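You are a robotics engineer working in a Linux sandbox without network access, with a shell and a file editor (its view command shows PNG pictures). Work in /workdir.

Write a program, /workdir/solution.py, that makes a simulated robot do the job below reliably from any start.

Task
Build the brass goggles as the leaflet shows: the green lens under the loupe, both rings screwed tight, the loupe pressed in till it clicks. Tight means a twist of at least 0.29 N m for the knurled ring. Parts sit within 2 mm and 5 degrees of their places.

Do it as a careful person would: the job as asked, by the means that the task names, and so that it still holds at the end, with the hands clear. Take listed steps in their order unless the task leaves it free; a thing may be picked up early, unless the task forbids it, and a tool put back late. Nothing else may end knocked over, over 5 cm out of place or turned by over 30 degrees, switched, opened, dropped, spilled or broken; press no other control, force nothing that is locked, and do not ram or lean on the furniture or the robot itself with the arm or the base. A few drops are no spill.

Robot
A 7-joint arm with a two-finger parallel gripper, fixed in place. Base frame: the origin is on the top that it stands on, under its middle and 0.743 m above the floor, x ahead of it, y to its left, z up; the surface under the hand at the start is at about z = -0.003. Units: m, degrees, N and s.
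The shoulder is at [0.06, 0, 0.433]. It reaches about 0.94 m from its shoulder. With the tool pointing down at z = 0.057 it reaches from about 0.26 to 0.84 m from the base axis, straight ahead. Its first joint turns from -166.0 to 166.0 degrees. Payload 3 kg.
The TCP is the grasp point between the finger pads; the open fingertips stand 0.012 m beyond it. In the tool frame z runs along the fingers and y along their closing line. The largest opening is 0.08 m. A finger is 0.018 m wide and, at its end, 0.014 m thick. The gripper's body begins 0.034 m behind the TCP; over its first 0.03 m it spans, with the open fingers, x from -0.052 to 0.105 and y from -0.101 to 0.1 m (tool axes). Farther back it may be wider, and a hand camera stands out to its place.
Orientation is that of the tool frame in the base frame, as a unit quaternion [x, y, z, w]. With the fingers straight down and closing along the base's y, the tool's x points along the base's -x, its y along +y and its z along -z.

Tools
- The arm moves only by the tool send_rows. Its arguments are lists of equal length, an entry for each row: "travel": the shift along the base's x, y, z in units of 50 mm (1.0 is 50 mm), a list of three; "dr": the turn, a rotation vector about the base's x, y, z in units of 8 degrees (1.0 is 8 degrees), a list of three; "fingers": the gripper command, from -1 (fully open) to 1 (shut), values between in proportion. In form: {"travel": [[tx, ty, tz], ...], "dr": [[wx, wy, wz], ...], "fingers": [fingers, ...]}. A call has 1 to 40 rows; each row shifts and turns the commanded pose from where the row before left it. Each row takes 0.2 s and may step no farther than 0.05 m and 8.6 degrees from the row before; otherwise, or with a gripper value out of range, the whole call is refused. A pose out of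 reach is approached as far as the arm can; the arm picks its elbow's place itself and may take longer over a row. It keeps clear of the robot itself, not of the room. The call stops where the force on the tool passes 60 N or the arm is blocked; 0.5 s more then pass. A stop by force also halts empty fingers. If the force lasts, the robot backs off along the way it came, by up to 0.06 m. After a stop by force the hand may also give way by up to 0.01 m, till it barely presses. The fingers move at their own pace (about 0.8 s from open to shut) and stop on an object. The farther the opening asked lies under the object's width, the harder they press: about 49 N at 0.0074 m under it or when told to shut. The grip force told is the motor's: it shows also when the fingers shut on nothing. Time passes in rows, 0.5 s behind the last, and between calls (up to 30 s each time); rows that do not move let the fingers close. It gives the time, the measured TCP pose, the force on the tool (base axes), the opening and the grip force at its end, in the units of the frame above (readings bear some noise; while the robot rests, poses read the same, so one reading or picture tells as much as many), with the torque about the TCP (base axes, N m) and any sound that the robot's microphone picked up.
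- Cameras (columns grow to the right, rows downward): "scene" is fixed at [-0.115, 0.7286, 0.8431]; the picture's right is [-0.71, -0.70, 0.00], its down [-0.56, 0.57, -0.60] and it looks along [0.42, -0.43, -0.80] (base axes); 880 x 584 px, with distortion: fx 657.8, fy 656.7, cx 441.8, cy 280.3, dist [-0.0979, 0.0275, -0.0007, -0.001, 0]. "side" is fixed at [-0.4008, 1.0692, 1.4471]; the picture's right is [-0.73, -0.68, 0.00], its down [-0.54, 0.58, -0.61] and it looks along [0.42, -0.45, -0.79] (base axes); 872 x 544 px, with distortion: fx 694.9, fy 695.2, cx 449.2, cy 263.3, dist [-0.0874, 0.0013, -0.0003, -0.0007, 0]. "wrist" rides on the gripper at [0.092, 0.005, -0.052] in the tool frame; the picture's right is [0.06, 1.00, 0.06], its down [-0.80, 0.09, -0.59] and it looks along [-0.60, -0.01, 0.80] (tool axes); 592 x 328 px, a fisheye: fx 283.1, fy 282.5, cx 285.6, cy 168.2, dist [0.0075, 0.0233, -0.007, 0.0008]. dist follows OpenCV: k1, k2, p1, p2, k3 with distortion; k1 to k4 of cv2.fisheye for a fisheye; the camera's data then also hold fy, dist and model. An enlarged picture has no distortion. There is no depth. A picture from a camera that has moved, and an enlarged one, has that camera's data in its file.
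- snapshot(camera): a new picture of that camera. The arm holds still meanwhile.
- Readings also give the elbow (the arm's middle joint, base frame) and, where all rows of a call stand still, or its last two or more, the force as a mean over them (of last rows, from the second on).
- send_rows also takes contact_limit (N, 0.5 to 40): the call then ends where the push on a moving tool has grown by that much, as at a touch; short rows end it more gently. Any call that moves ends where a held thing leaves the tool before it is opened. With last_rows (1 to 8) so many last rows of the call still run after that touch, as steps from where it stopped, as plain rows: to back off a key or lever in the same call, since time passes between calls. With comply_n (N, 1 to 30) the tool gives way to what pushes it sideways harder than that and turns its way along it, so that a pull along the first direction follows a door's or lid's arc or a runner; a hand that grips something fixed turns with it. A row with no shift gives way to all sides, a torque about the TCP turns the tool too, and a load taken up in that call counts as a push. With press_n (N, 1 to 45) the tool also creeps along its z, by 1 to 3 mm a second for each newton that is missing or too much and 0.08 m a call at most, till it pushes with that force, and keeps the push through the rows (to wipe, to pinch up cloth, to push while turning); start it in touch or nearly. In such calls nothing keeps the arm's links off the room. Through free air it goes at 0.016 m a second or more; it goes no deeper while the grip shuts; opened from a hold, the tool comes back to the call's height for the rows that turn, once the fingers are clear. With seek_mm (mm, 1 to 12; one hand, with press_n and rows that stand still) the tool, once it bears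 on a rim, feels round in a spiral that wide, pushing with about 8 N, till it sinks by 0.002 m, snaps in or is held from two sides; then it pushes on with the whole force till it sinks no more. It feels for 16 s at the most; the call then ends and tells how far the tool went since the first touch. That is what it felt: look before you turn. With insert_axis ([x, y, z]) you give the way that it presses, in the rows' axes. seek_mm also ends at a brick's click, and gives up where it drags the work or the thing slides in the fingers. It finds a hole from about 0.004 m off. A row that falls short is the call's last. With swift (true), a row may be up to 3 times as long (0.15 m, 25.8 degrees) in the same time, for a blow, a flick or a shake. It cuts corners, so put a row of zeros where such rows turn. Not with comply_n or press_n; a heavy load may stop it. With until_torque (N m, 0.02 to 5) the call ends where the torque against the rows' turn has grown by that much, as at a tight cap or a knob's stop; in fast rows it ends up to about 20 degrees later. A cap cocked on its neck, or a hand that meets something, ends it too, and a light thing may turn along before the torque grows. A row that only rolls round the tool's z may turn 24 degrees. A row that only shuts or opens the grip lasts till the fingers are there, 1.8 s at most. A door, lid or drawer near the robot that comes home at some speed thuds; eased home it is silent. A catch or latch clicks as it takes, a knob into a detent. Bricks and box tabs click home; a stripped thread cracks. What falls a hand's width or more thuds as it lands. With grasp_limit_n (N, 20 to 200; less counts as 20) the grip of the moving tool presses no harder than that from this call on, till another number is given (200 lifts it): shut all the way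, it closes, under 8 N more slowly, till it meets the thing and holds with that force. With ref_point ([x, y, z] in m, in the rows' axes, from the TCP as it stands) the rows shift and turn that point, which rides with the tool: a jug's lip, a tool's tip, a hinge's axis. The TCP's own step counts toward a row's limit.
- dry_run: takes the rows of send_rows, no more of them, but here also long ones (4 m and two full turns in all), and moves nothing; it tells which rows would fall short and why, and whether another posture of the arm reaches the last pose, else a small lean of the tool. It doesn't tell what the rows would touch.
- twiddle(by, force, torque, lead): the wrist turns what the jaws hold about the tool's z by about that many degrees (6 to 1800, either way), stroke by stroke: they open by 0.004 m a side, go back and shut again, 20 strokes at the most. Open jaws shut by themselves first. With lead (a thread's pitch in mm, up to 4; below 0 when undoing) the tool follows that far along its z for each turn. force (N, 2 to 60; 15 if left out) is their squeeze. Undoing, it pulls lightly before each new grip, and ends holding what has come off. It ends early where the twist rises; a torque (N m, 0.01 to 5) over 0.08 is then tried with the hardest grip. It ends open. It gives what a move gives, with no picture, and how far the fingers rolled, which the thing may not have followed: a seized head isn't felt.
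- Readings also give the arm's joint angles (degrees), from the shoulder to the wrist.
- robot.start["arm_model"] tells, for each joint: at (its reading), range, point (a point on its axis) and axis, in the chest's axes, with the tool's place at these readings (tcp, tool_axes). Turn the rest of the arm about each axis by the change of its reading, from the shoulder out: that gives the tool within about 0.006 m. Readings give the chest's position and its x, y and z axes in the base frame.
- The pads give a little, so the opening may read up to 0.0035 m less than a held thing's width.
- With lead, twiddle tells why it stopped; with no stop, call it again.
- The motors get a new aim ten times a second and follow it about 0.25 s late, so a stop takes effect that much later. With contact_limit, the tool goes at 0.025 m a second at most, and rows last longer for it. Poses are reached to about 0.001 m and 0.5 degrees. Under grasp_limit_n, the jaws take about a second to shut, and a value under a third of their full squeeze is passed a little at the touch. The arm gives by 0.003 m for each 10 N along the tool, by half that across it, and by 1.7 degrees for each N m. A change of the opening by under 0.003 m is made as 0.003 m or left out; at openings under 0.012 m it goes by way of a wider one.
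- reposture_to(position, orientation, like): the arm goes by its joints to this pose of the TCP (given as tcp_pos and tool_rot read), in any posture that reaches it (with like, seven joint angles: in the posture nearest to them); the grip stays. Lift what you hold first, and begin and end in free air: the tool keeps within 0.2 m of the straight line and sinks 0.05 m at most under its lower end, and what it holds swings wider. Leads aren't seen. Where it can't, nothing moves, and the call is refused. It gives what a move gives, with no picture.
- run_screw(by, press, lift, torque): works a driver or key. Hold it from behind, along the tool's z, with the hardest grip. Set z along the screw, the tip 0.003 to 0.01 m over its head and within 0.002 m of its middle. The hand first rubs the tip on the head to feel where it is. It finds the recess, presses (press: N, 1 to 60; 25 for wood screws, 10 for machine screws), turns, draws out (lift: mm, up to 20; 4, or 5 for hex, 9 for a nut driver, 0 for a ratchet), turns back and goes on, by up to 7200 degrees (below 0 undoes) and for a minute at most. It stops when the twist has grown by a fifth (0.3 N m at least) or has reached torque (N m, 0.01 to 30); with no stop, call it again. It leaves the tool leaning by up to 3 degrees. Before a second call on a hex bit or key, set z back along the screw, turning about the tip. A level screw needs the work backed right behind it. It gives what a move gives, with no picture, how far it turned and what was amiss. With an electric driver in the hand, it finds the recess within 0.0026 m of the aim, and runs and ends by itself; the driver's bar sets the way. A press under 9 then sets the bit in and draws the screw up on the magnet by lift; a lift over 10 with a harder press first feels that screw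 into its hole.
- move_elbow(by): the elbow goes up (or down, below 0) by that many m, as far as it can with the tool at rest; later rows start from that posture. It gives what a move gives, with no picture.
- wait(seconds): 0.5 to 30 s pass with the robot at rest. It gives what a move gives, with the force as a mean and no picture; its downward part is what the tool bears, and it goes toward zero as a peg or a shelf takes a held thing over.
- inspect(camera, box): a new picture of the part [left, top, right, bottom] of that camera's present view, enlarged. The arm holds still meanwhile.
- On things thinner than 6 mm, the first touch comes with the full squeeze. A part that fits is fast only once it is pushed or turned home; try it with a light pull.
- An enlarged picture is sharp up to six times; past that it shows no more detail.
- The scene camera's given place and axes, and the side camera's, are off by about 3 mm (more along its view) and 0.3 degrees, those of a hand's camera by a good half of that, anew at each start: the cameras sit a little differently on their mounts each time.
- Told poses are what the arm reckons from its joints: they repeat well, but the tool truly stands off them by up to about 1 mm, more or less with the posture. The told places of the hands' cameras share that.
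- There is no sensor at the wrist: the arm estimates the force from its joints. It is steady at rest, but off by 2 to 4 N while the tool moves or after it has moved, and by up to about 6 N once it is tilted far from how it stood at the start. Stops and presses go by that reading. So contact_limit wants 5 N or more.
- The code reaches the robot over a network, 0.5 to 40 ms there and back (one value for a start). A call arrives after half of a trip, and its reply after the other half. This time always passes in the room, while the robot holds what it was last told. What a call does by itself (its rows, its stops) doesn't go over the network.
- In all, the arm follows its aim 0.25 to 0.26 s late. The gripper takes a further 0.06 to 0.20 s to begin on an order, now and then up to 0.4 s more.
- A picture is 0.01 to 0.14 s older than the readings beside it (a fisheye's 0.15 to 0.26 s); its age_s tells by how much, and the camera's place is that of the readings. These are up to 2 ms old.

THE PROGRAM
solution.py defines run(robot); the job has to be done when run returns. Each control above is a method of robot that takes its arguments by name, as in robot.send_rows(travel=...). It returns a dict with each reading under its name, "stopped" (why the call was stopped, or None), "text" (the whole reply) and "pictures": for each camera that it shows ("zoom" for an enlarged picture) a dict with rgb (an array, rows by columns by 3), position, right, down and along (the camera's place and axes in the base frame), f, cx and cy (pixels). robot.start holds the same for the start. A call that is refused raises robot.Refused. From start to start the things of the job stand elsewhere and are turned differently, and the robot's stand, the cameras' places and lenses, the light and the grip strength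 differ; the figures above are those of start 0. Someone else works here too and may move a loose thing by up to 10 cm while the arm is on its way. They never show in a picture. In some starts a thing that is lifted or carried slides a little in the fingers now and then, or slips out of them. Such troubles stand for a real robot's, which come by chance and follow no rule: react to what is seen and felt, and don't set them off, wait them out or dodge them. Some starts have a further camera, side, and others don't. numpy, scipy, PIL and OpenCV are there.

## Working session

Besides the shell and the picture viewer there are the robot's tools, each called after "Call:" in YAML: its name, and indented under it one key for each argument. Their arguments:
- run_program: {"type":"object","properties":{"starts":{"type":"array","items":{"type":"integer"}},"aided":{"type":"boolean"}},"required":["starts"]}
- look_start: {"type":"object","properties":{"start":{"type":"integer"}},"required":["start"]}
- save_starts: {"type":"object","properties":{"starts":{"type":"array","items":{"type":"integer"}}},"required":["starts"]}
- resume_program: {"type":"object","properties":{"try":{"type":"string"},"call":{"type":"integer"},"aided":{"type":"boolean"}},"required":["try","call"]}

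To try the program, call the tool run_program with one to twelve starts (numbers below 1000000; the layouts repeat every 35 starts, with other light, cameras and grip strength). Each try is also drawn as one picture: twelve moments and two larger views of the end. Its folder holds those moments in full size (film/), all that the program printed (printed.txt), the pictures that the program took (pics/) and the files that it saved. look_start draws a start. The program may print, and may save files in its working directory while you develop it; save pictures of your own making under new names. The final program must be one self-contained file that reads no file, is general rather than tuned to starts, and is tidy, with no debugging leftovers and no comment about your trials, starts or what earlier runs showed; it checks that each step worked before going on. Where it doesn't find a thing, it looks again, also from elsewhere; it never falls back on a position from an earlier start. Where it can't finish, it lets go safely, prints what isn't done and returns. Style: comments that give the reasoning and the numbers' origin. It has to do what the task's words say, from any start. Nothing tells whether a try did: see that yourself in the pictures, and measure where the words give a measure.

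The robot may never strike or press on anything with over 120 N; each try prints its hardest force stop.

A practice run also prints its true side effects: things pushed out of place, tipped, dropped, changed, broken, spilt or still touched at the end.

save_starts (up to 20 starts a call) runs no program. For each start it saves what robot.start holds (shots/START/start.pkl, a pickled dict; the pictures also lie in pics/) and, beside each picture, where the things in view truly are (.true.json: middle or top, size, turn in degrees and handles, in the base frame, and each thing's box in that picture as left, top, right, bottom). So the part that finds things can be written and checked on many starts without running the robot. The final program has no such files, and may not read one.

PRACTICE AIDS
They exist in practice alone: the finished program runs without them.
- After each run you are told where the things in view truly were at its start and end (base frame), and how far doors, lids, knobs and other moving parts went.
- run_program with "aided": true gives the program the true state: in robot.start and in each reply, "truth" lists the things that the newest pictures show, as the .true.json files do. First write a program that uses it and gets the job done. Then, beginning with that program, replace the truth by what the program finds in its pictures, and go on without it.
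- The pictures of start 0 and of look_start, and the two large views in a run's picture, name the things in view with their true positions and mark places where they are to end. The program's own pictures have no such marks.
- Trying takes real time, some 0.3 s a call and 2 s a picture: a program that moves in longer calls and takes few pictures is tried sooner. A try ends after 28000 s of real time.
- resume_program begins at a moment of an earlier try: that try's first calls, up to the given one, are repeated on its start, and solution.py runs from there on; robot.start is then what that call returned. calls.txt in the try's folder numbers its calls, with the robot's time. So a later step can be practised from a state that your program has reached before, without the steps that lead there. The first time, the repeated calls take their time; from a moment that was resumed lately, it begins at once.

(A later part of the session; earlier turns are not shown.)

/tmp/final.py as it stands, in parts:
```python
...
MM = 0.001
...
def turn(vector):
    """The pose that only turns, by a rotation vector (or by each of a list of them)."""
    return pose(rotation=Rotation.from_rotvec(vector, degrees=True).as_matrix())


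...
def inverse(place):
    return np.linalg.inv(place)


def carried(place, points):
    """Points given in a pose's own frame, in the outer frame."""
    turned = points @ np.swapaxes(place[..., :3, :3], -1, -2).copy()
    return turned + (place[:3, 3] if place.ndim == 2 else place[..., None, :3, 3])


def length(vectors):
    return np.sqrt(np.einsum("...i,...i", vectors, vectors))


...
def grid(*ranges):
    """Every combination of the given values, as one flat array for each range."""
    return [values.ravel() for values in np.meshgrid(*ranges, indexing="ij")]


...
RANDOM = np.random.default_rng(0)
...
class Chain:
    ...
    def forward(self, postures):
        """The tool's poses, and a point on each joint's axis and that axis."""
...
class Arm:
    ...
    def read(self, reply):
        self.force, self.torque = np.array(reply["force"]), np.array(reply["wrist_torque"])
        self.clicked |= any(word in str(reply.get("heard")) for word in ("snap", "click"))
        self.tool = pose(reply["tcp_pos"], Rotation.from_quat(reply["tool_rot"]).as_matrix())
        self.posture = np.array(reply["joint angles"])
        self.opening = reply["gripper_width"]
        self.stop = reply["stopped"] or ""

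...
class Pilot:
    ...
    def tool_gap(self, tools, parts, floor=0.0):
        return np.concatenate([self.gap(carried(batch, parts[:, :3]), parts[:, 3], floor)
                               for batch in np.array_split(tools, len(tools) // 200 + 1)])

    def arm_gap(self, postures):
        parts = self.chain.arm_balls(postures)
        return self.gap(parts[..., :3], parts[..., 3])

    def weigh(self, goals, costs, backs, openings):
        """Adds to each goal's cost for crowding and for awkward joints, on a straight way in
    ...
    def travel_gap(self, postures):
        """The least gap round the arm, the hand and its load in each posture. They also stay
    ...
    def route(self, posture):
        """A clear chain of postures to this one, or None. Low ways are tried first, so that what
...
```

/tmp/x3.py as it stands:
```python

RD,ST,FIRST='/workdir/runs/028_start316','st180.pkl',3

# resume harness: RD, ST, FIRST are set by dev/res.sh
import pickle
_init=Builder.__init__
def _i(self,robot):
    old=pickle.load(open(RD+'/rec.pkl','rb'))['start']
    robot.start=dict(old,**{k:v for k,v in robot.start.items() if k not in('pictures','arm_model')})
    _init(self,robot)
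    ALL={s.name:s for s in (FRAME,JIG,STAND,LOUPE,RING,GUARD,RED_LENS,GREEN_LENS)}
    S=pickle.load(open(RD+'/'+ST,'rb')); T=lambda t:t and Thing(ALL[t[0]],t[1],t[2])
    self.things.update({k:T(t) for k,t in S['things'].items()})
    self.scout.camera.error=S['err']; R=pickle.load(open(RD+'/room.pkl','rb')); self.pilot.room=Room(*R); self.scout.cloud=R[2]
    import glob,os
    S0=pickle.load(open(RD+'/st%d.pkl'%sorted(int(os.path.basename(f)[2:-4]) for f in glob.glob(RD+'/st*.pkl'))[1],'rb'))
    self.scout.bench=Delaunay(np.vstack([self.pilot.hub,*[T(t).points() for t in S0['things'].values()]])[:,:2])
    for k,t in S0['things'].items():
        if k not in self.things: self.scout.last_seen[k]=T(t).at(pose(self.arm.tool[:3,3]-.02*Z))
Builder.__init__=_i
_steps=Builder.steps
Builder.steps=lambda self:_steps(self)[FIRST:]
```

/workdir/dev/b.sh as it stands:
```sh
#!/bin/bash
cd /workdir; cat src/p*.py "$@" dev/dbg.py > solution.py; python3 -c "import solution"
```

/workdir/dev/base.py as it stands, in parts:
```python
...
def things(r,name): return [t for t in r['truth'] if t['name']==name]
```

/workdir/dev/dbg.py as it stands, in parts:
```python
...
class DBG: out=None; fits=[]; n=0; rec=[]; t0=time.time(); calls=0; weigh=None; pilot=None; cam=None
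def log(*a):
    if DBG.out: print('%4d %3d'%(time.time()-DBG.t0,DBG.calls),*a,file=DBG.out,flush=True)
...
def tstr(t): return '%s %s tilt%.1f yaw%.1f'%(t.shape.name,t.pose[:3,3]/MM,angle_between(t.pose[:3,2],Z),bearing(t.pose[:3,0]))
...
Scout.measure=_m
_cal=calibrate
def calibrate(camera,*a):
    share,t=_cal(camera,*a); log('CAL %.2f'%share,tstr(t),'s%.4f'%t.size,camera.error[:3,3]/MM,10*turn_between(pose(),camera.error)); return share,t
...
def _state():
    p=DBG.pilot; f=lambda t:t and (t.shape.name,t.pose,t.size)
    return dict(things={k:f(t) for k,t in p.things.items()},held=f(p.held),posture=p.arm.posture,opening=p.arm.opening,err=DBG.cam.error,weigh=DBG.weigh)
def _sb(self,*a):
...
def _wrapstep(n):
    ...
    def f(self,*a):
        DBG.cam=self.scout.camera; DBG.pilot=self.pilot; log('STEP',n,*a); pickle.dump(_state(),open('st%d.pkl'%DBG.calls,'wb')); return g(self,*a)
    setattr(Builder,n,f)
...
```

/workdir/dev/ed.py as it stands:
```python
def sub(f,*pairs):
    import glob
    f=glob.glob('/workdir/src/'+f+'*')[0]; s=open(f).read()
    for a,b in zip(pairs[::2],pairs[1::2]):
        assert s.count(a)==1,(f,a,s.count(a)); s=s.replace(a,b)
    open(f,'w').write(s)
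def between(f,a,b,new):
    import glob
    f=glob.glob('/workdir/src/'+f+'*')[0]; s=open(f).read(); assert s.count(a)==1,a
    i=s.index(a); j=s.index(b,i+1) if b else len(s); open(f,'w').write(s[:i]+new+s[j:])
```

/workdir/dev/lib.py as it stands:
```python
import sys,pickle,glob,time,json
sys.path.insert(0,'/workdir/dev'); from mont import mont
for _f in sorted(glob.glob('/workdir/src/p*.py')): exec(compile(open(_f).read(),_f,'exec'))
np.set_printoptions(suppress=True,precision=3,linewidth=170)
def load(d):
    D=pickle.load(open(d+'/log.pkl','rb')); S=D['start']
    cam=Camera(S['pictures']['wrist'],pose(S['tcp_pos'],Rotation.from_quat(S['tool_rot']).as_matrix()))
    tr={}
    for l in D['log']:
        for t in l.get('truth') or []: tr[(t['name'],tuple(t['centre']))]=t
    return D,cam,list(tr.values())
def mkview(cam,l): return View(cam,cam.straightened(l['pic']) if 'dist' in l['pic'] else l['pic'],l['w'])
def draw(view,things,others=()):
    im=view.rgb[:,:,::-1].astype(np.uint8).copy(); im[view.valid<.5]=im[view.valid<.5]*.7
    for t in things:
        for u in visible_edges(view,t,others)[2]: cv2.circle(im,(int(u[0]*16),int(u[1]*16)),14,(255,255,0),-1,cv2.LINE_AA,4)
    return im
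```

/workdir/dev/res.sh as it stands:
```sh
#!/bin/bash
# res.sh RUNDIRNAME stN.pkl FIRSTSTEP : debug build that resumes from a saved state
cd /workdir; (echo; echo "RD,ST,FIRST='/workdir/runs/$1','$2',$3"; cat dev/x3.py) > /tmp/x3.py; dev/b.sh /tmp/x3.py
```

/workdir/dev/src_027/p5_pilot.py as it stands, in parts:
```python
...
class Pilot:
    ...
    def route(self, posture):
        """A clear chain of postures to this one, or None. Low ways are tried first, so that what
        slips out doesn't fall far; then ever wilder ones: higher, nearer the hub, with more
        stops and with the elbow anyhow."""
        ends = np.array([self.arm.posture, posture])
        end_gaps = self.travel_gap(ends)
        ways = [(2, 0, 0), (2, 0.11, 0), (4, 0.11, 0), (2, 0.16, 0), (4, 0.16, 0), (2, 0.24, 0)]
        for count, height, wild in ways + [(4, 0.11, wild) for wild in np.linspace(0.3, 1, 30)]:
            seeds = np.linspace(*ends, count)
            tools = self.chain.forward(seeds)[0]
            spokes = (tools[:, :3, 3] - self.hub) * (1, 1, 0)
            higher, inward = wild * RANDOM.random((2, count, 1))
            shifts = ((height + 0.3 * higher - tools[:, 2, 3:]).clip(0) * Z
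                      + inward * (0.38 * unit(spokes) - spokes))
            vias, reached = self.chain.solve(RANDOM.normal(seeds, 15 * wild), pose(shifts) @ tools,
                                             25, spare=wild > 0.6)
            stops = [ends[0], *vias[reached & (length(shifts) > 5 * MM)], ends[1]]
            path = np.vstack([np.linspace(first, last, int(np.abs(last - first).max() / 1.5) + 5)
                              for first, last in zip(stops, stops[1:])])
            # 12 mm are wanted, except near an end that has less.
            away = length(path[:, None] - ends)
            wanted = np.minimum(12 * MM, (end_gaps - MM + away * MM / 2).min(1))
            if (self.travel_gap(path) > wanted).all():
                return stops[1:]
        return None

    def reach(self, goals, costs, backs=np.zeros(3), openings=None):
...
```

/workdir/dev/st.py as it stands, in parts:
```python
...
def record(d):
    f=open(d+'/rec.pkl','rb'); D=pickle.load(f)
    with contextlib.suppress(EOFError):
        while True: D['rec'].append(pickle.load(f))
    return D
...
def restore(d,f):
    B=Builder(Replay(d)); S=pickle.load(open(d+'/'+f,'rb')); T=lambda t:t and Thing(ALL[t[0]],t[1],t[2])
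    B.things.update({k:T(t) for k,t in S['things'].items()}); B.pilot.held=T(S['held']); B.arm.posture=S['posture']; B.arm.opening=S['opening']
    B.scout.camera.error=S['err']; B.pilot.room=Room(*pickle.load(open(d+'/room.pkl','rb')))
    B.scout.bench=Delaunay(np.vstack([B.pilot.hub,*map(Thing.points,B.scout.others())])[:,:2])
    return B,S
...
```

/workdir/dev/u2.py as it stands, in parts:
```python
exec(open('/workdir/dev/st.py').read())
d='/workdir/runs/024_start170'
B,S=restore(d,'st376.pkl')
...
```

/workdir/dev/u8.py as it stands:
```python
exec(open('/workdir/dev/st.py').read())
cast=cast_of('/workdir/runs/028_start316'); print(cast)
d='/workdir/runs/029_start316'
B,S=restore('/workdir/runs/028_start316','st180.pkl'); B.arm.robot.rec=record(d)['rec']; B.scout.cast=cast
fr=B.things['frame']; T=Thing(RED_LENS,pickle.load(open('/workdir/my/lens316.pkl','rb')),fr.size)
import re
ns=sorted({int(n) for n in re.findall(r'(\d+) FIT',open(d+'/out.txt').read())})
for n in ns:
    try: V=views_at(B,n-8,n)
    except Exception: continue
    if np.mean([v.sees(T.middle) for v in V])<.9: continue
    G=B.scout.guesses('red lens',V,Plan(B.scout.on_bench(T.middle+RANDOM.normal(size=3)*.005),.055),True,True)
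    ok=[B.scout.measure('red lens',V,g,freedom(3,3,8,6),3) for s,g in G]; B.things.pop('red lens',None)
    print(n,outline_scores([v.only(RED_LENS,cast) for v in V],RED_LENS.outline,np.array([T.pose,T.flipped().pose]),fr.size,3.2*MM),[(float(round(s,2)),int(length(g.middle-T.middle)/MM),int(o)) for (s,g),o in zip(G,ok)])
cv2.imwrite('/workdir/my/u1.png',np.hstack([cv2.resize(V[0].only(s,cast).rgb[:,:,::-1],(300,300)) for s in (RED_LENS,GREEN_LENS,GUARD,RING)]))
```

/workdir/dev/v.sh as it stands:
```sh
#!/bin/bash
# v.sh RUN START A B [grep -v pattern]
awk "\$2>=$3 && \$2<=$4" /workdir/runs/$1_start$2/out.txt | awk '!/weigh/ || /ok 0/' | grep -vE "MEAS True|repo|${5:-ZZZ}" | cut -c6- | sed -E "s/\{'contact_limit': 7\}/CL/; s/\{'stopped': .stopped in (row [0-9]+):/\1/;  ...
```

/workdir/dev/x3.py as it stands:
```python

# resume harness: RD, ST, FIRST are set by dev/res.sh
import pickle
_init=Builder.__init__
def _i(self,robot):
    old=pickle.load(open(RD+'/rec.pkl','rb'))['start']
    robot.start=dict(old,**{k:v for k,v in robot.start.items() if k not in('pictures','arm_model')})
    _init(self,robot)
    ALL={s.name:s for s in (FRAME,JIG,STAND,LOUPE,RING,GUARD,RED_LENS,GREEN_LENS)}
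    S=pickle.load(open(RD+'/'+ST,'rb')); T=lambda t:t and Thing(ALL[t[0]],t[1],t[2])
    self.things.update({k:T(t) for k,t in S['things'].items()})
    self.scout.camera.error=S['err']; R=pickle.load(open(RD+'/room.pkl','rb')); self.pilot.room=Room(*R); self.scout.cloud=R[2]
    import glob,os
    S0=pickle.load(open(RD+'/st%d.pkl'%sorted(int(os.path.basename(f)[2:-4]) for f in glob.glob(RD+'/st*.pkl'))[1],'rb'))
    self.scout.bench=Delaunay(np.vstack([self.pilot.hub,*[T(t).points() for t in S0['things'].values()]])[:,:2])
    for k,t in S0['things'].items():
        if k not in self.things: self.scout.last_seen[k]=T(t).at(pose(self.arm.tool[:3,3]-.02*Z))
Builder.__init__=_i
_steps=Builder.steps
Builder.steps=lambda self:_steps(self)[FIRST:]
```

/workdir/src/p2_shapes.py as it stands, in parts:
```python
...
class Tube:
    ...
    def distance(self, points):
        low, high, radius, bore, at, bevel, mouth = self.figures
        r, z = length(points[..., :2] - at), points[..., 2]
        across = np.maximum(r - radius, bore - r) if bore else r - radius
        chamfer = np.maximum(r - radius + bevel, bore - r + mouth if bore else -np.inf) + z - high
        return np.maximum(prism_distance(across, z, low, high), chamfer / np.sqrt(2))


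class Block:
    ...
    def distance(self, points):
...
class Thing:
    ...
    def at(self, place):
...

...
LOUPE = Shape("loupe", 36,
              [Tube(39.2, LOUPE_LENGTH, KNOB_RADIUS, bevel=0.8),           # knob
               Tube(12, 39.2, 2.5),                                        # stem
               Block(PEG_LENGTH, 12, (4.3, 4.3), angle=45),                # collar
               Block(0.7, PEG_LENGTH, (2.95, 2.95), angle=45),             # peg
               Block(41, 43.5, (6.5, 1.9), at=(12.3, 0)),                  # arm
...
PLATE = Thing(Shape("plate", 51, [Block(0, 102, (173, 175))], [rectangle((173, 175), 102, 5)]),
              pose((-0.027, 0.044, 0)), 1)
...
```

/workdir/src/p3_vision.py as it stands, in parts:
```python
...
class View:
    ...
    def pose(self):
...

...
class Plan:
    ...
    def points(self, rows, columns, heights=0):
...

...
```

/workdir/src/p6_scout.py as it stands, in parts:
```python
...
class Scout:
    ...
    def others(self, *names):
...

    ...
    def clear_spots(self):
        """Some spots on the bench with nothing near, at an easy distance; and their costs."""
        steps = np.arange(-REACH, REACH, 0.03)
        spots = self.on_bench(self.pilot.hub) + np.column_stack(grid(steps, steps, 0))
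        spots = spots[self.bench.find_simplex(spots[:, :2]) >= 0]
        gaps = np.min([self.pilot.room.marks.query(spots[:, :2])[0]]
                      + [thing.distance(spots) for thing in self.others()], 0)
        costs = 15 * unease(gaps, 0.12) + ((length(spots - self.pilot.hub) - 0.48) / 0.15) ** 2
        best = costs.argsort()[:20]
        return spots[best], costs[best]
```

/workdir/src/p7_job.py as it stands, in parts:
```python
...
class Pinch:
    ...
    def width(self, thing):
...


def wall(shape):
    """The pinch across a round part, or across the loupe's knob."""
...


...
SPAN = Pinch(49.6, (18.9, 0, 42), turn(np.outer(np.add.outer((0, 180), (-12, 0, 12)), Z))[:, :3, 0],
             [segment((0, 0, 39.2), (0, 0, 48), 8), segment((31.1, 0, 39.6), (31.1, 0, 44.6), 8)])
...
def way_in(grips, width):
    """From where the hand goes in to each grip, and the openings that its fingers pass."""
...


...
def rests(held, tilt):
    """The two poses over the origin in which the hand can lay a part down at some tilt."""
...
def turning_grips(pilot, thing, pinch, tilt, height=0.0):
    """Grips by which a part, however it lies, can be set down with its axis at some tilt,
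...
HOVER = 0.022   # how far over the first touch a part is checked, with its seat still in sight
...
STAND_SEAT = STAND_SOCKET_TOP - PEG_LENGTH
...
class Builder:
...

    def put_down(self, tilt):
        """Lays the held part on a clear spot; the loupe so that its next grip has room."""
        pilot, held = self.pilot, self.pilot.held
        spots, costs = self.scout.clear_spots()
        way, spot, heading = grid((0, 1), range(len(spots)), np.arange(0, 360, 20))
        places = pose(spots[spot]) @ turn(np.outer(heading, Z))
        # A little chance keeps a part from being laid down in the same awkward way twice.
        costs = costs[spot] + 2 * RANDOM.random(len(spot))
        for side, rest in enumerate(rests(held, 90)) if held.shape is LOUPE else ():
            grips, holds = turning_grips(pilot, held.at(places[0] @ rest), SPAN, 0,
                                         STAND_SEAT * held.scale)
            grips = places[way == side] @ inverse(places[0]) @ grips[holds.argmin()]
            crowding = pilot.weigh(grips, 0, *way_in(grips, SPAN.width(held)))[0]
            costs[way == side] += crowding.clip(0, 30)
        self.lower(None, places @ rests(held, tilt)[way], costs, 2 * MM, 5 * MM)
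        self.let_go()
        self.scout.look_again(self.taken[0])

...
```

View /workdir/my/u1.png

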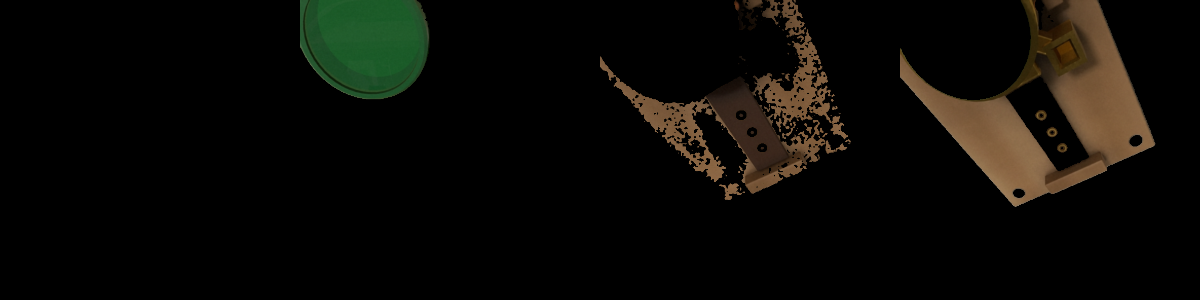

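```bash
cd /workdir && python3 - <<'E'
s=open('dev/dbg.py').read()
s=s.replace("_cal=calibrate\n","""_pl=plausible
def plausible(*a):
    r=_pl(*a)
    if not r: log('IMPLAUSIBLE',tstr(a[1]))
    return r
_cal=calibrate
""",1)
s=s.replace("err=DBG.cam.error,","err=DBG.cam.error,cast=DBG.scout.cast,").replace("DBG.cam=self.scout.camera;","DBG.cam=self.scout.camera; DBG.scout=self.scout;")
open('dev/dbg.py','w').write(s)
s=open('dev/x3.py').read()
s=s.replace("self.scout.cloud=R[2]","self.scout.cloud=R[2]; self.scout.cast=S.get('cast',np.array([.056,.01]))")
open('dev/x3.py','w').write(s)
s=open('dev/st.py').read()
s=s.replace("B.scout.camera.error=S['err'];","B.scout.camera.error=S['err']; B.scout.cast=S.get('cast',np.zeros(2));")
open('dev/st.py','w').write(s)
E
dev/res.sh 028_start316 st180.pkl 3
```

```text
(no output)
```

Call:
resume_program:
  try: "028_start316"
  call: 180

```text
start 316: the program ran to its end; ended at 1476 s after 595 calls; force stops 0; side effects: none; picture: runs/030_start316/film.png
truly, at the start (base frame, m): 
truly, at the end (base frame, m): red lens middle [0.306, 0.467, 0.032], turned -96.0 degrees; lens guard middle [0.307, 0.467, 0.038], turned 149.0 degrees; green lens middle [0.3, 0.389, 0.032], turned 63.0 degrees; lens guard middle [0.301, 0.389, 0.038], turned -30.0 degrees; knurled ring middle [0.307, 0.468, 0.037], turned 36.0 degrees; knurled ring middle [0.3, 0.389, 0.037], turned -63.0 degrees; clip-on loupe middle [0.309, 0.378, 0.04], turned -95.0 degrees; goggle frame middle [0.306, 0.428, 0.019], turned -95.0 degrees; leaflet middle [0.605, 0.391, 0.131], turned -97.0 degrees
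The goggles are built.
```

```bash
cd /workdir && python3 dev/sum.py 030 | cut -c1-600; dev/v.sh 030 316 0 130 "jaws p|CL p|r0 p|r-0 p|MEAS|SEARCH" | grep -v "no room" | awk '!(/FIT/ && $3<0.5)' | cut -c1-115 | head -36
```

```text
030_start316 OK 1070s miss7 low [0.7, 0.7] @19 red lens [ 3.1 -6. 11.9] tilt82.5 SEEK@46 @55 red lens [-1. 2.4 3. ] tilt20.2 @67 red lens [-1. 2.3 3. ] tilt20.2 [@67 red lens does not sit right] @70 red lens [-1. 2.3 3. ] tilt20.2 [@167 part slipped out of the fingers] [@191 noroom] LAY@191 PUT@201 LAY@229 PUT@240 ... PUT@472 snap@584(30.3) rss219 cpu252
 1 ROOM 0
 1 ROOM 13973
 1 STEP mount red lens 1
 19 FIT#7 0.70 red lens [315.9 470.9 37.8] tilt97.5 yaw176.5 d [0.9 0.6 1.7] r [ 2.4 0. -0.1]
 19 ROOM 13973
 19 AT red lens False [ 3.1 -6. 11.9] tilt82.5
 23 FIT#8 0.90 red lens [300.1 464.9 34.8] tilt82.3 yaw177.7 d [-0.5 0.2 -0.8] r [ 0.2 -0.2 -0. ]
 24 jaws p [367.7 495.6 86.9] F [-0.8, 0.3, 0.7] w49.9/0 
 25 [-44.8 -19.6 -30.4] r0 CL p [322.9 475.2 56.6] F [1.9, -0.8, 0.6] Tz -0.25 w49.9/0 
 26 [-6.3 -2.8 -4.2] r0 CL p [316.5 472.4 52.2] F [0.9, -1.0, 0.1] Tz -0.23 w49.9/0 
 27 jaws {'grasp_limit_n': 35} p [316.4 472.7 52.1] F [0.8, -0.8, 0.5] Tz -0.31 w37.4/31 
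 28 [ 0. 0. 40.] r0 p [316.3 472.5 92.7] F [0.4, 0.0, -0.6] w37.4/31 
 30 FIT#9 0.82 red lens [300.1 464.9 74.7] tilt82.1 yaw176.2 d [ 0.1 0.1 -0.6] r [-0.2 -0.1 -0. ]
 35 FIT#10 0.88 goggle frame [304.3 428.3 -8.3] tilt0.0 yaw-93.6 d [-0.1 0.3 -0.3] r [0. 0. 0.3]
 37 FIT#11 0.86 red lens [306.8 467.9 55.1] tilt0.3 yaw16.0 d [-0.2 0.1 0.1] r [-0.1 -0.1 0. ]
 38 [ -0.2 0.4 -19.3] r0 CL p [321.2 472.2 55.9] F [0.5, -1.5, 2.2] Tz -0.26 w37.4/31 
 39 [ 0. 0. -12.3] r0 CL p [321.3 472.5 48.9] F [0.6, -1.7, 1.2] w37.4/31 row 8 TOUCH
 40 [-0.1 -0.1 -1. ] r0 p [321.5 472.3 48.6] F [0.4, -2.7, 3.3] w37.4/31 
 41 [-0.1 -0.1 -1. ] r0 p [321.4 472.3 48.6] F [0.1, -2.6, 4.5] w37.4/31 
 42 [-0.1 -0.1 -1. ] r0 p [321.4 472.4 48.6] F [-0.6, -3.5, 7.4] w37.4/31 
 43 [-0.1 -0.1 -1. ] r0 p [321.1 472. 48.2] F [-1.5, -4.1, 9.5] w37.4/30 
 44 [-0.1 -0.1 -1. ] r0 p [320.7 472. 47.9] F [-2.7, -5.0, 11.5] w37.4/30 
 45 [-0.2 -0.2 4.2] r0 p [320.6 471.9 47.8] F [0.4, -1.5, 1.4] w37.4/30 
 46 jaws {'press_n': 8, 'seek_mm': 3} p [318.4 470.1 45.7] F [4.4, 13.9, 5.3] w37.7/32 {'the tool went since the fi
 47 jaws p [318.3 470.3 45.6] F [0.7, 1.0, 1.4] w47.6/0 
 48 [ 0. 0. 50.] r0 p [315.6 463.9 92.2] F [0.3, -1.5, 0.5] Tz -0.22 w47.6/0 
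 49 jaws p [315.7 464.1 92.3] F [0.3, -1.4, 0.5] Tz -0.22 w79.6/0 
 55 FIT#12 0.85 goggle frame [303.8 427.6 -7.8] tilt0.0 yaw-93.9 d [-0.4 -0.8 0.5] r [ 0. 0. -0.3]
 55 FIT#13 0.84 red lens [309. 467.9 26.6] tilt20.2 yaw16.2 d [2.1 1.2 0.6] r [ 5.9 -19.6 -0.6]
 55 AT red lens False [-1. 2.4 3. ] tilt20.2
 67 FIT#14 0.90 goggle frame [303.8 427.5 -7.9] tilt0.0 yaw-93.9 d [-0.1 -0. -0.1] r [0. 0. 0.]
 67 FIT#15 0.86 red lens [308.9 467.8 26.4] tilt20.2 yaw16.1 d [-0.1 -0. -0.2] r [ 0.1 0.1 -0. ]
 67 AT red lens False [-1. 2.3 3. ] tilt20.2
 67 SETBACK the red lens does not sit right
 69 jaws p [318.6 457.6 110.4] F [0.4, -0.2, 1.7] w79.6/0 
 70 jaws p [318.6 457.6 110.4] F [0.3, -0.3, 1.7] w79.6/0 
```

```bash
cd /workdir && dev/v.sh 030 316 160 500 "jaws p|CL p|r0 p|r-0 p|MEAS|SEARCH" | grep -v "no room" | awk '!(/FIT/ && $3<0.55)' | grep -E -B1 "STEP (lay_out|put_down|stand)|SETBACK" | grep -vE "^--|weigh" | cut -c1-85 | head -40; echo; dev/v.sh 024 174 410 620 "jaws p|CL p|r0 p|r-0 p|MEAS|SEARCH" | grep -E "FIT|STEP|weigh" | uniq -f1 | cut -c1-70 | sed -n 4,34p
```

```text
165 FIT#40 0.76 knurled ring [354.6 27. 31.9] tilt0.6 yaw-2.6 d [-0.2 -0.6 0.3] r [-0
167 SETBACK the part slipped out of the fingers
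191 STEP lay_out first ring
201 FIT#45 0.93 knurled ring [408.7 239.4 51.8] tilt179.8 yaw-4.6 d [0.1 0.6 0.1] r [
201 STEP put_down 90
229 STEP lay_out first ring
240 FIT#52 0.80 knurled ring [133.2 320. 58.4] tilt89.1 yaw170.7 d [-0.1 0.3 -0.4] r 
240 STEP put_down 90
257 STEP lay_out first ring
267 FIT#58 0.82 knurled ring [132.1 349.6 59.2] tilt89.9 yaw169.2 d [-0.5 0.6 0. ] r 
267 STEP put_down 90
462 STEP fit_loupe
462 STEP stand_loupe
462 STEP lay_out loupe
472 FIT#87 0.79 loupe [412.6 66.3 36.1] tilt87.2 yaw-177.7 d [0.7 0.3 1.3] r [ 1.9 1.
472 STEP put_down 90

415 STEP fit_loupe
415 STEP stand_loupe
415 STEP lay_out loupe
418 FIT#71 0.76 loupe [311.1 -5.4 -4.9] tilt89.5 yaw89.4 d [ 0.7 0.1 -
425 FIT#72 0.76 loupe [311.8 -4.9 35.5] tilt87.1 yaw88.8 d [ 0.7 -0.3 
425 STEP put_down 90
430 STEP fit_loupe
458 FIT#73 0.64 loupe [310.9 -5.1 -2.6] tilt89.7 yaw88.9 d [-0.2 0.3 0
458 STEP stand_loupe
458 weigh 2 ok 0
458 STEP lay_out loupe
465 FIT#74 0.70 loupe [311.4 -5.1 -5.2] tilt90.5 yaw89.2 d [ 0.5 0.4 -
472 FIT#75 0.73 loupe [312. -4.6 36.2] tilt91.2 yaw89.6 d [0.6 0.5 0.6
472 STEP put_down 90
477 STEP fit_loupe
504 FIT#76 0.57 loupe [311.8 -5. -2.7] tilt89.9 yaw88.7 d [-0.4 -0.8 2
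504 STEP stand_loupe
504 STEP lay_out loupe
510 FIT#77 0.70 loupe [312.2 -4.7 -5.1] tilt89.6 yaw89.1 d [ 0.5 0.5 -
517 FIT#78 0.69 loupe [313.9 -4.4 36.2] tilt90.6 yaw89.2 d [ 0.8 0.1 -
517 STEP put_down 90
522 STEP fit_loupe
548 FIT#79 0.54 loupe [312.9 -5.3 -3.8] tilt89.7 yaw88.9 d [-0.5 -0.8 
548 FIT#80 0.57 loupe [312.4 -4.9 -2.5] tilt90.0 yaw88.6 d [ 0.2 -0.1 
548 STEP stand_loupe
548 weigh 2 ok 0
548 STEP lay_out loupe
555 FIT#81 0.77 loupe [313.4 -4.9 -4.7] tilt89.4 yaw89.1 d [ 1. 0.3 -1
562 FIT#82 0.72 loupe [313.8 -5. 35.8] tilt91.5 yaw89.6 d [ 0.5 1.1 -1
562 STEP put_down 90
573 FIT#83 0.83 loupe [154. 333.3 18.6] tilt89.9 yaw169.7 d [ 0.4 0.5 
```

```bash
cd /workdir && grep -E "^ *[0-9]+ +(425|426|472) " runs/024_start174/out.txt | cut -c1-150; cat dev/w.py; python3 dev/w.py runs/024_start174 sb425.pkl 2>&1 | tail -8;  grep -E "^ *[0-9]+ +(229|257|28[0-9]) " runs/030_start316/out.txt | grep -E "FIT|weigh" | cut -c1-120
```

```text
1173 425 FIT#72 0.76 loupe [311.8  -4.9  35.5] tilt87.1 yaw88.8 d [ 0.7 -0.3  1.8] r [-0.2 -2.6 -1. ] s1.053
1173 425 STEP put_down 90
1178 425 weigh 360 ok 160 best 0.6 tilt 0 q [ 39  33  16 146 -80   8  13] 1.5s
1183 425 weigh 360 ok 160 best 0.6 tilt 0 q [ 40  32  16 148 -91   9  26] 2.4s
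1185 425 weigh 720 ok 160 best 2.4 tilt 20 q [ 60  40  17 133 -78  31 -21] 2.0s
1206 425 SETBACK the hand finds no room there
1219 426 SETBACK the hand finds no room there
1333 472 FIT#75 0.73 loupe [312.   -4.6  36.2] tilt91.2 yaw89.6 d [0.6 0.5 0.6] r [3.1 0.6 0.7] s1.053
1333 472 STEP put_down 90
1342 472 weigh 360 ok 160 best 0.6 tilt 0 q [ 42  32  12 146 -78   7  12] 3.0s
1349 472 weigh 360 ok 160 best 0.5 tilt 0 q [ 41  32  12 147 -86   6  18] 3.0s
1352 472 weigh 720 ok 160 best 2.8 tilt 16 q [ 49  41  20 132 -45  30  21] 2.9s
1399 472 SETBACK the hand finds no room there
# why no room: w.py RUNDIR sbN.pkl
exec(open('/workdir/dev/st.py').read())
B,S=restore(sys.argv[1],sys.argv[2]); P=B.pilot
goals,costs,backs,op=S['weigh']
c,q=P.weigh(goals,costs,backs,op)
ways=[pose(s*backs)@goals for s in (0,.15,.4,.7,1)]
hg=np.min([P.tool_gap(g,P.hand) for g in ways],0)/MM; fg=np.min([P.tool_gap(g,np.vstack([finger_balls(o) for o in op])) for g in ways],0)/MM
best=np.full(len(goals),-99.);ag=best.copy(); outward = bearing(goals[:, :3, 3] - P.hub)
for twist,roll in itertools.product((-80,0,80),(-135,45)):
    qq,ok=P.chain.solve(np.outer(outward, np.eye(7)[0]) + (0, 20, 0, 130, twist, 40, roll),goals,35,True)
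    m=np.where(ok,P.chain.margin(qq),-99); ag=np.where(m>best,P.arm_gap(qq)/MM,ag); best=np.maximum(best,m)
print(len(goals),'posture',B.arm.posture)
for i in np.lexsort((-np.minimum(hg,fg*3),c))[:6]:
    print(i,(goals[i,:3,3]/MM).round(),'z',goals[i,:3,2].round(2),'cost %.1f hand %.1f fing %.1f margin %.0f arm %.0f'%(c[i],hg[i],fg[i],best[i],ag[i]),q[i].round(),np.isfinite(c[i]) and P.route(q[i]) is not None)
720 posture [  3.4  30.2  -1.3 151.3 -91.5  19.4   5.1]
103 [134. 411.  14.] z [ 0.32 -0.09 -0.94] cost 2.4 hand 47.2 fing 8.3 margin 42 arm 76 [ 60.  40.  17. 134. -78.  32. -21.] False
154 [157. 398.  14.] z [ 0.08 -0.33 -0.94] cost 2.5 hand 47.2 fing 8.3 margin 43 arm 76 [ 49.  43.  23. 131. -49.  36.   4.] False
157 [134. 381.  14.] z [ 0.32 -0.09 -0.94] cost 2.6 hand 47.2 fing 8.3 margin 38 arm 76 [ 74.  37.   3. 138. -76.  22. -19.] False
15 [163. 482.  14.] z [ 0.31  0.14 -0.94] cost 2.7 hand 47.2 fing 8.3 margin 47 arm 76 [ 75.  43.  -1. 124. -90.  15. -49.] False
159 [133. 362.  14.] z [ 0.31  0.14 -0.94] cost 2.7 hand 35.8 fing 8.3 margin 38 arm 76 [  74.   37.    2.  140. -118.   19.  -19.] False
153 [167. 398.  14.] z [-0.04 -0.34 -0.94] cost 2.7 hand 47.2 fing 8.3 margin 44 arm 76 [ 45.  43.  24. 131. -41.  36.  14.] False
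 279 229 FIT#48 0.74 knurled ring [133.5 319.8  18.8] tilt89.9 yaw170.0 d [ 1.7 -0.5 -0.3] r [ 0.1  0.1 -0.2] s1.041
 280 229 FIT#49 0.57 knurled ring [130.1 300.6  18.4] tilt90.8 yaw170.3 d [ 0.   0.3 -0.5] r [-1.  -1.7 -0.1] s1.041
 280 229 weigh 2592 ok 0 best inf tilt 105 q [0 0 0 0 0 0 0] 0.1s
 281 229 weigh 19 ok 0 best inf tilt 90 q [0 0 0 0 0 0 0] 0.0s
 290 229 weigh 163 ok 88 best 6.6 tilt 32 q [  59   32   14  137  -15   44 -171] 0.3s
 319 257 FIT#54 0.72 knurled ring [132.2 349.7  18.8] tilt89.8 yaw169.5 d [ 0.6  0.2 -0.1] r [-0.3 -2.  -0.9] s1.041
 320 257 FIT#55 0.56 knurled ring [128.9 330.5  18.8] tilt90.0 yaw169.2 d [0.3 0.2 0. ] r [ 0.2  0.2 -0.2] s1.041
 320 257 weigh 2592 ok 0 best inf tilt 103 q [0 0 0 0 0 0 0] 0.1s
 321 257 weigh 21 ok 0 best inf tilt 90 q [0 0 0 0 0 0 0] 0.0s
 332 257 weigh 207 ok 147 best 5.8 tilt 26 q [ 82  25   3 149 -83  28  87] 0.5s
 357 280 weigh 288 ok 160 best 0.6 tilt 5 q [  85   32  -20  139 -118  -18   37] 0.5s
 359 283 weigh 288 ok 158 best 1.4 tilt 5 q [  96   32  -24  136 -136  -13 -176] 0.5s
 363 286 weigh 288 ok 160 best 2.7 tilt 5 q [  54   23   13  155  -42    8 -146] 0.6s
```

```bash
cd /workdir && cat > dev/u9.py <<'E'
exec(open('/workdir/dev/st.py').read())
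B,S=restore(sys.argv[1],sys.argv[2]); P=B.pilot
goals,costs,backs,op=S['weigh']; c,q=P.weigh(goals,costs,backs,op); i=c.argmin()
tg=P.travel_gap; n=[0]
def f(p):
    g=tg(p); n[0]+=1
    if n[0]==1: f.e=g; f.ends=p; print('ends',g/MM,P.arm_gap(p)/MM)
    elif n[0]<11:
        w=np.minimum(12*MM,(f.e-MM+length(p[:,None]-f.ends)*MM/2).min(1)); k=(g-w).argmin(); T=P.chain.forward(p[k][None])[0]
        print(len(p),'worst',k,'gap %.1f want %.1f arm %.1f hand %.1f min %.1f'%(g[k]/MM,w[k]/MM,P.arm_gap(p[k][None])[0]/MM,P.tool_gap(T,P.hand)[0]/MM,g.min()/MM),T[0,:3,3])
    return g
P.travel_gap=f; print(P.route(q[i]) is not None)
T=P.chain.forward(B.arm.posture[None])[0][0]; pts=carried(T,P.held.points()); print('held room',P.room.distance(pts).min(),{k:round(t.distance(pts).min(),3) for k,t in P.things.items()}['stand'])
cl=pickle.load(open(sys.argv[1]+'/room.pkl','rb'))[2]; m=length(cl[:,:2]-pts.mean(0)[:2])<.07; print(m.sum(),cl[m][cl[m][:,2].argsort()[-4:]])
E
python3 dev/u9.py runs/024_start174 sb425.pkl
```

```text
ends [5.813 2.232] [76. 76.]
42 worst 8 gap -8.1 want 11.7 arm 76.0 hand 33.6 min -8.1 [0.364 0.104 0.048]
68 worst 2 gap 5.8 want 6.7 arm 76.0 hand 49.9 min 2.2 [0.357 0.022 0.063]
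77 worst 2 gap 5.8 want 6.7 arm 76.0 hand 49.9 min 2.2 [0.357 0.022 0.063]
85 worst 2 gap 5.1 want 7.0 arm 76.0 hand 51.1 min 2.2 [0.358 0.023 0.064]
94 worst 2 gap 5.1 want 7.0 arm 76.0 hand 51.1 min 2.2 [0.358 0.023 0.064]
112 worst 2 gap 2.9 want 7.1 arm 76.0 hand 51.3 min 2.2 [0.361 0.022 0.064]
110 worst 2 gap 3.6 want 7.0 arm 76.0 hand 50.6 min 2.2 [0.36  0.023 0.063]
101 worst 2 gap 4.6 want 7.0 arm 76.0 hand 51.0 min 2.2 [0.359 0.022 0.064]
106 worst 2 gap 2.5 want 7.0 arm 76.0 hand 50.1 min 2.2 [0.361 0.021 0.064]
False
held room 0.009776838824430343 0.031
126 [[ 0.381 -0.049  0.046]
 [ 0.369 -0.051  0.046]
 [ 0.282 -0.025  0.047]
 [ 0.341 -0.055  0.048]]
```

```bash
cd /workdir && python3 - <<'E'
exec(open('dev/ed.py').read())
sub('p5','''        end_gaps = self.travel_gap(ends)
''','''        end_gaps, best_gain, best = self.travel_gap(ends), 0.15 * MM, None
''','''            # 12 mm are wanted, except near an end that has less.
            away = length(path[:, None] - ends)
            wanted = np.minimum(12 * MM, (end_gaps - MM + away * MM / 2).min(1))
            if (self.travel_gap(path) > wanted).all():
                return stops[1:]
        return None
''','''            # 12 mm are wanted. From an end that has less, the gap has to grow with each degree
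            # of the way; half a mm is ample.
            gaps = self.travel_gap(path)
            gains = (gaps[:, None] - end_gaps + MM) / (length(path[:, None] - ends) + 0.1)
            gain = gains[gaps < 12 * MM].max(1).min(initial=MM)
            if gain > best_gain:
                best_gain, best = gain, stops[1:]
            if gain > MM / 2:
                break
        return best
''')
between('p7','    def put_down(self, tilt):','        self.lower(None, places','''    def put_down(self, tilt):
        """Lays the held part on a clear spot; on its side, so that its next grip has room."""
        pilot, held = self.pilot, self.pilot.held
        spots, costs = self.scout.clear_spots()
        way, spot, heading = grid((0, 1), range(len(spots)), np.arange(0, 360, 20))
        places = pose(spots[spot]) @ turn(np.outer(heading, Z))
        # A little chance keeps a part from being laid down in the same awkward way twice.
        costs = costs[spot] + 2 * RANDOM.random(len(spot))
        pinch, height = (SPAN, STAND_SEAT) if held.shape is LOUPE else (wall(held.shape), 0)
        for side, rest in enumerate(rests(held, 90)) if tilt else ():
            grips, holds = turning_grips(pilot, held.at(places[0] @ rest), pinch, 0,
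                                         height * held.scale)
            grips = places[way == side] @ inverse(places[0]) @ grips[holds.argmin()]
            crowding = pilot.weigh(grips, holds.min(), *way_in(grips, pinch.width(held)))[0]
            costs[way == side] += crowding.clip(0, 40)
''')
E
python3 dev/u9.py runs/024_start174 sb425.pkl | grep -E "True|False"
cat > dev/u10.py <<'E'
exec(open('/workdir/dev/st.py').read())
for d,f,tilt in (('030_start316','st201.pkl',90),('030_start316','st240.pkl',90),('024_start174','st425.pkl',90),('026_start170','st43.pkl',135)):
    r=pickle.load(open('/workdir/runs/'+d+'/rec.pkl','rb'))
    src={'030':'028_start316','026':'024_start170'}.get(d[:3],d)
    B,S=restore('/workdir/runs/'+src,'../'+d+'/'+f)
    def lower(base,seats,costs,depth,al):
        P=B.pilot; c,q=P.weigh(seats@inverse(P.held.pose),costs,(depth+HOVER)*Z,[B.arm.opening]); h=P.held
        for i in c.argsort()[:3]:
            rt=P.route(q[i]) is not None
            t=h.at(seats[i]); pinch=SPAN if t.shape is LOUPE else wall(t.shape)
            B.things['x']=t; g,k=turning_grips(P,t,pinch,0,.013*(t.shape is LOUPE)); w=P.weigh(g,k,*way_in(g,pinch.width(t)))[0]; del B.things['x']
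            print(d,round(c[i],1),rt,len(g),np.isfinite(w).sum(),round(k.min(),1),round(w.min(),1))
        raise Done
    B.lower=lower
    with contextlib.suppress(Done): B.put_down(tilt)
E
python3 dev/u10.py
```

```text
True
030_start316 11.4 True 19 18 2.1 6.6
030_start316 11.5 True 19 16 2.1 8.1
030_start316 11.8 True 19 18 2.1 6.7
030_start316 8.5 True 20 17 2.1 7.8
030_start316 8.8 True 20 9 2.1 8.2
030_start316 9.0 True 20 17 2.1 7.0
024_start174 5.4 True 15 11 1.6 4.5
024_start174 6.0 True 15 11 1.6 4.6
024_start174 6.3 True 15 11 1.6 4.6
026_start170 45.4 True 1 0 inf inf
026_start170 45.4 True 1 0 inf inf
026_start170 45.6 True 1 0 inf inf
```

```bash
cd /workdir && cat > dev/u11.py <<'E'
exec(open('/workdir/dev/st.py').read())
B,S=restore('/workdir/runs/024_start170','../026_start170/st43.pkl'); P=B.pilot; held=P.held
spots,c=B.scout.clear_spots(); print(spots[:3],c[:3])
for rest in rests(held,90):
    g,h=turning_grips(P,held.at(pose(spots[0])@rest),SPAN,0,STAND_SEAT*held.scale); print(len(g),h.min())
w=P.weigh
def ww(*a):
    r=w(*a); print('weigh',len(a[0]),np.isfinite(r[0]).sum(),r[0].min()); return r
P.weigh=ww
def lower(base,seats,costs,depth,al): print((costs<30).sum()); P.weigh(seats@inverse(P.held.pose),costs,(depth+HOVER)*Z,[B.arm.opening]); raise Done
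B.lower=lower
with contextlib.suppress(Done): B.put_down(135)
E
python3 dev/u11.py
```

```text
[[ 0.16   0.22  -0.006]
 [ 0.19   0.19  -0.006]
 [ 0.19   0.22  -0.006]] [2.61  2.771 2.891]
1 inf
1 inf
weigh 360 0 inf
weigh 360 0 inf
0
weigh 720 99 45.32400436098499
```

```bash
cd /workdir && python3 - <<'E'
exec(open('dev/ed.py').read())
s=open('src/p6_scout.py').read()
if 'for thing in (PLATE, *self.others())]' not in s:
    sub('p6','''[thing.distance(spots) for thing in self.others()], 0)''','''[thing.distance(spots) for thing in (PLATE, *self.others())], 0)''')
E
awk 'length>100{print FILENAME": "FNR": "length}' src/p*.py
dev/b.sh
```

```text
(no output)
```

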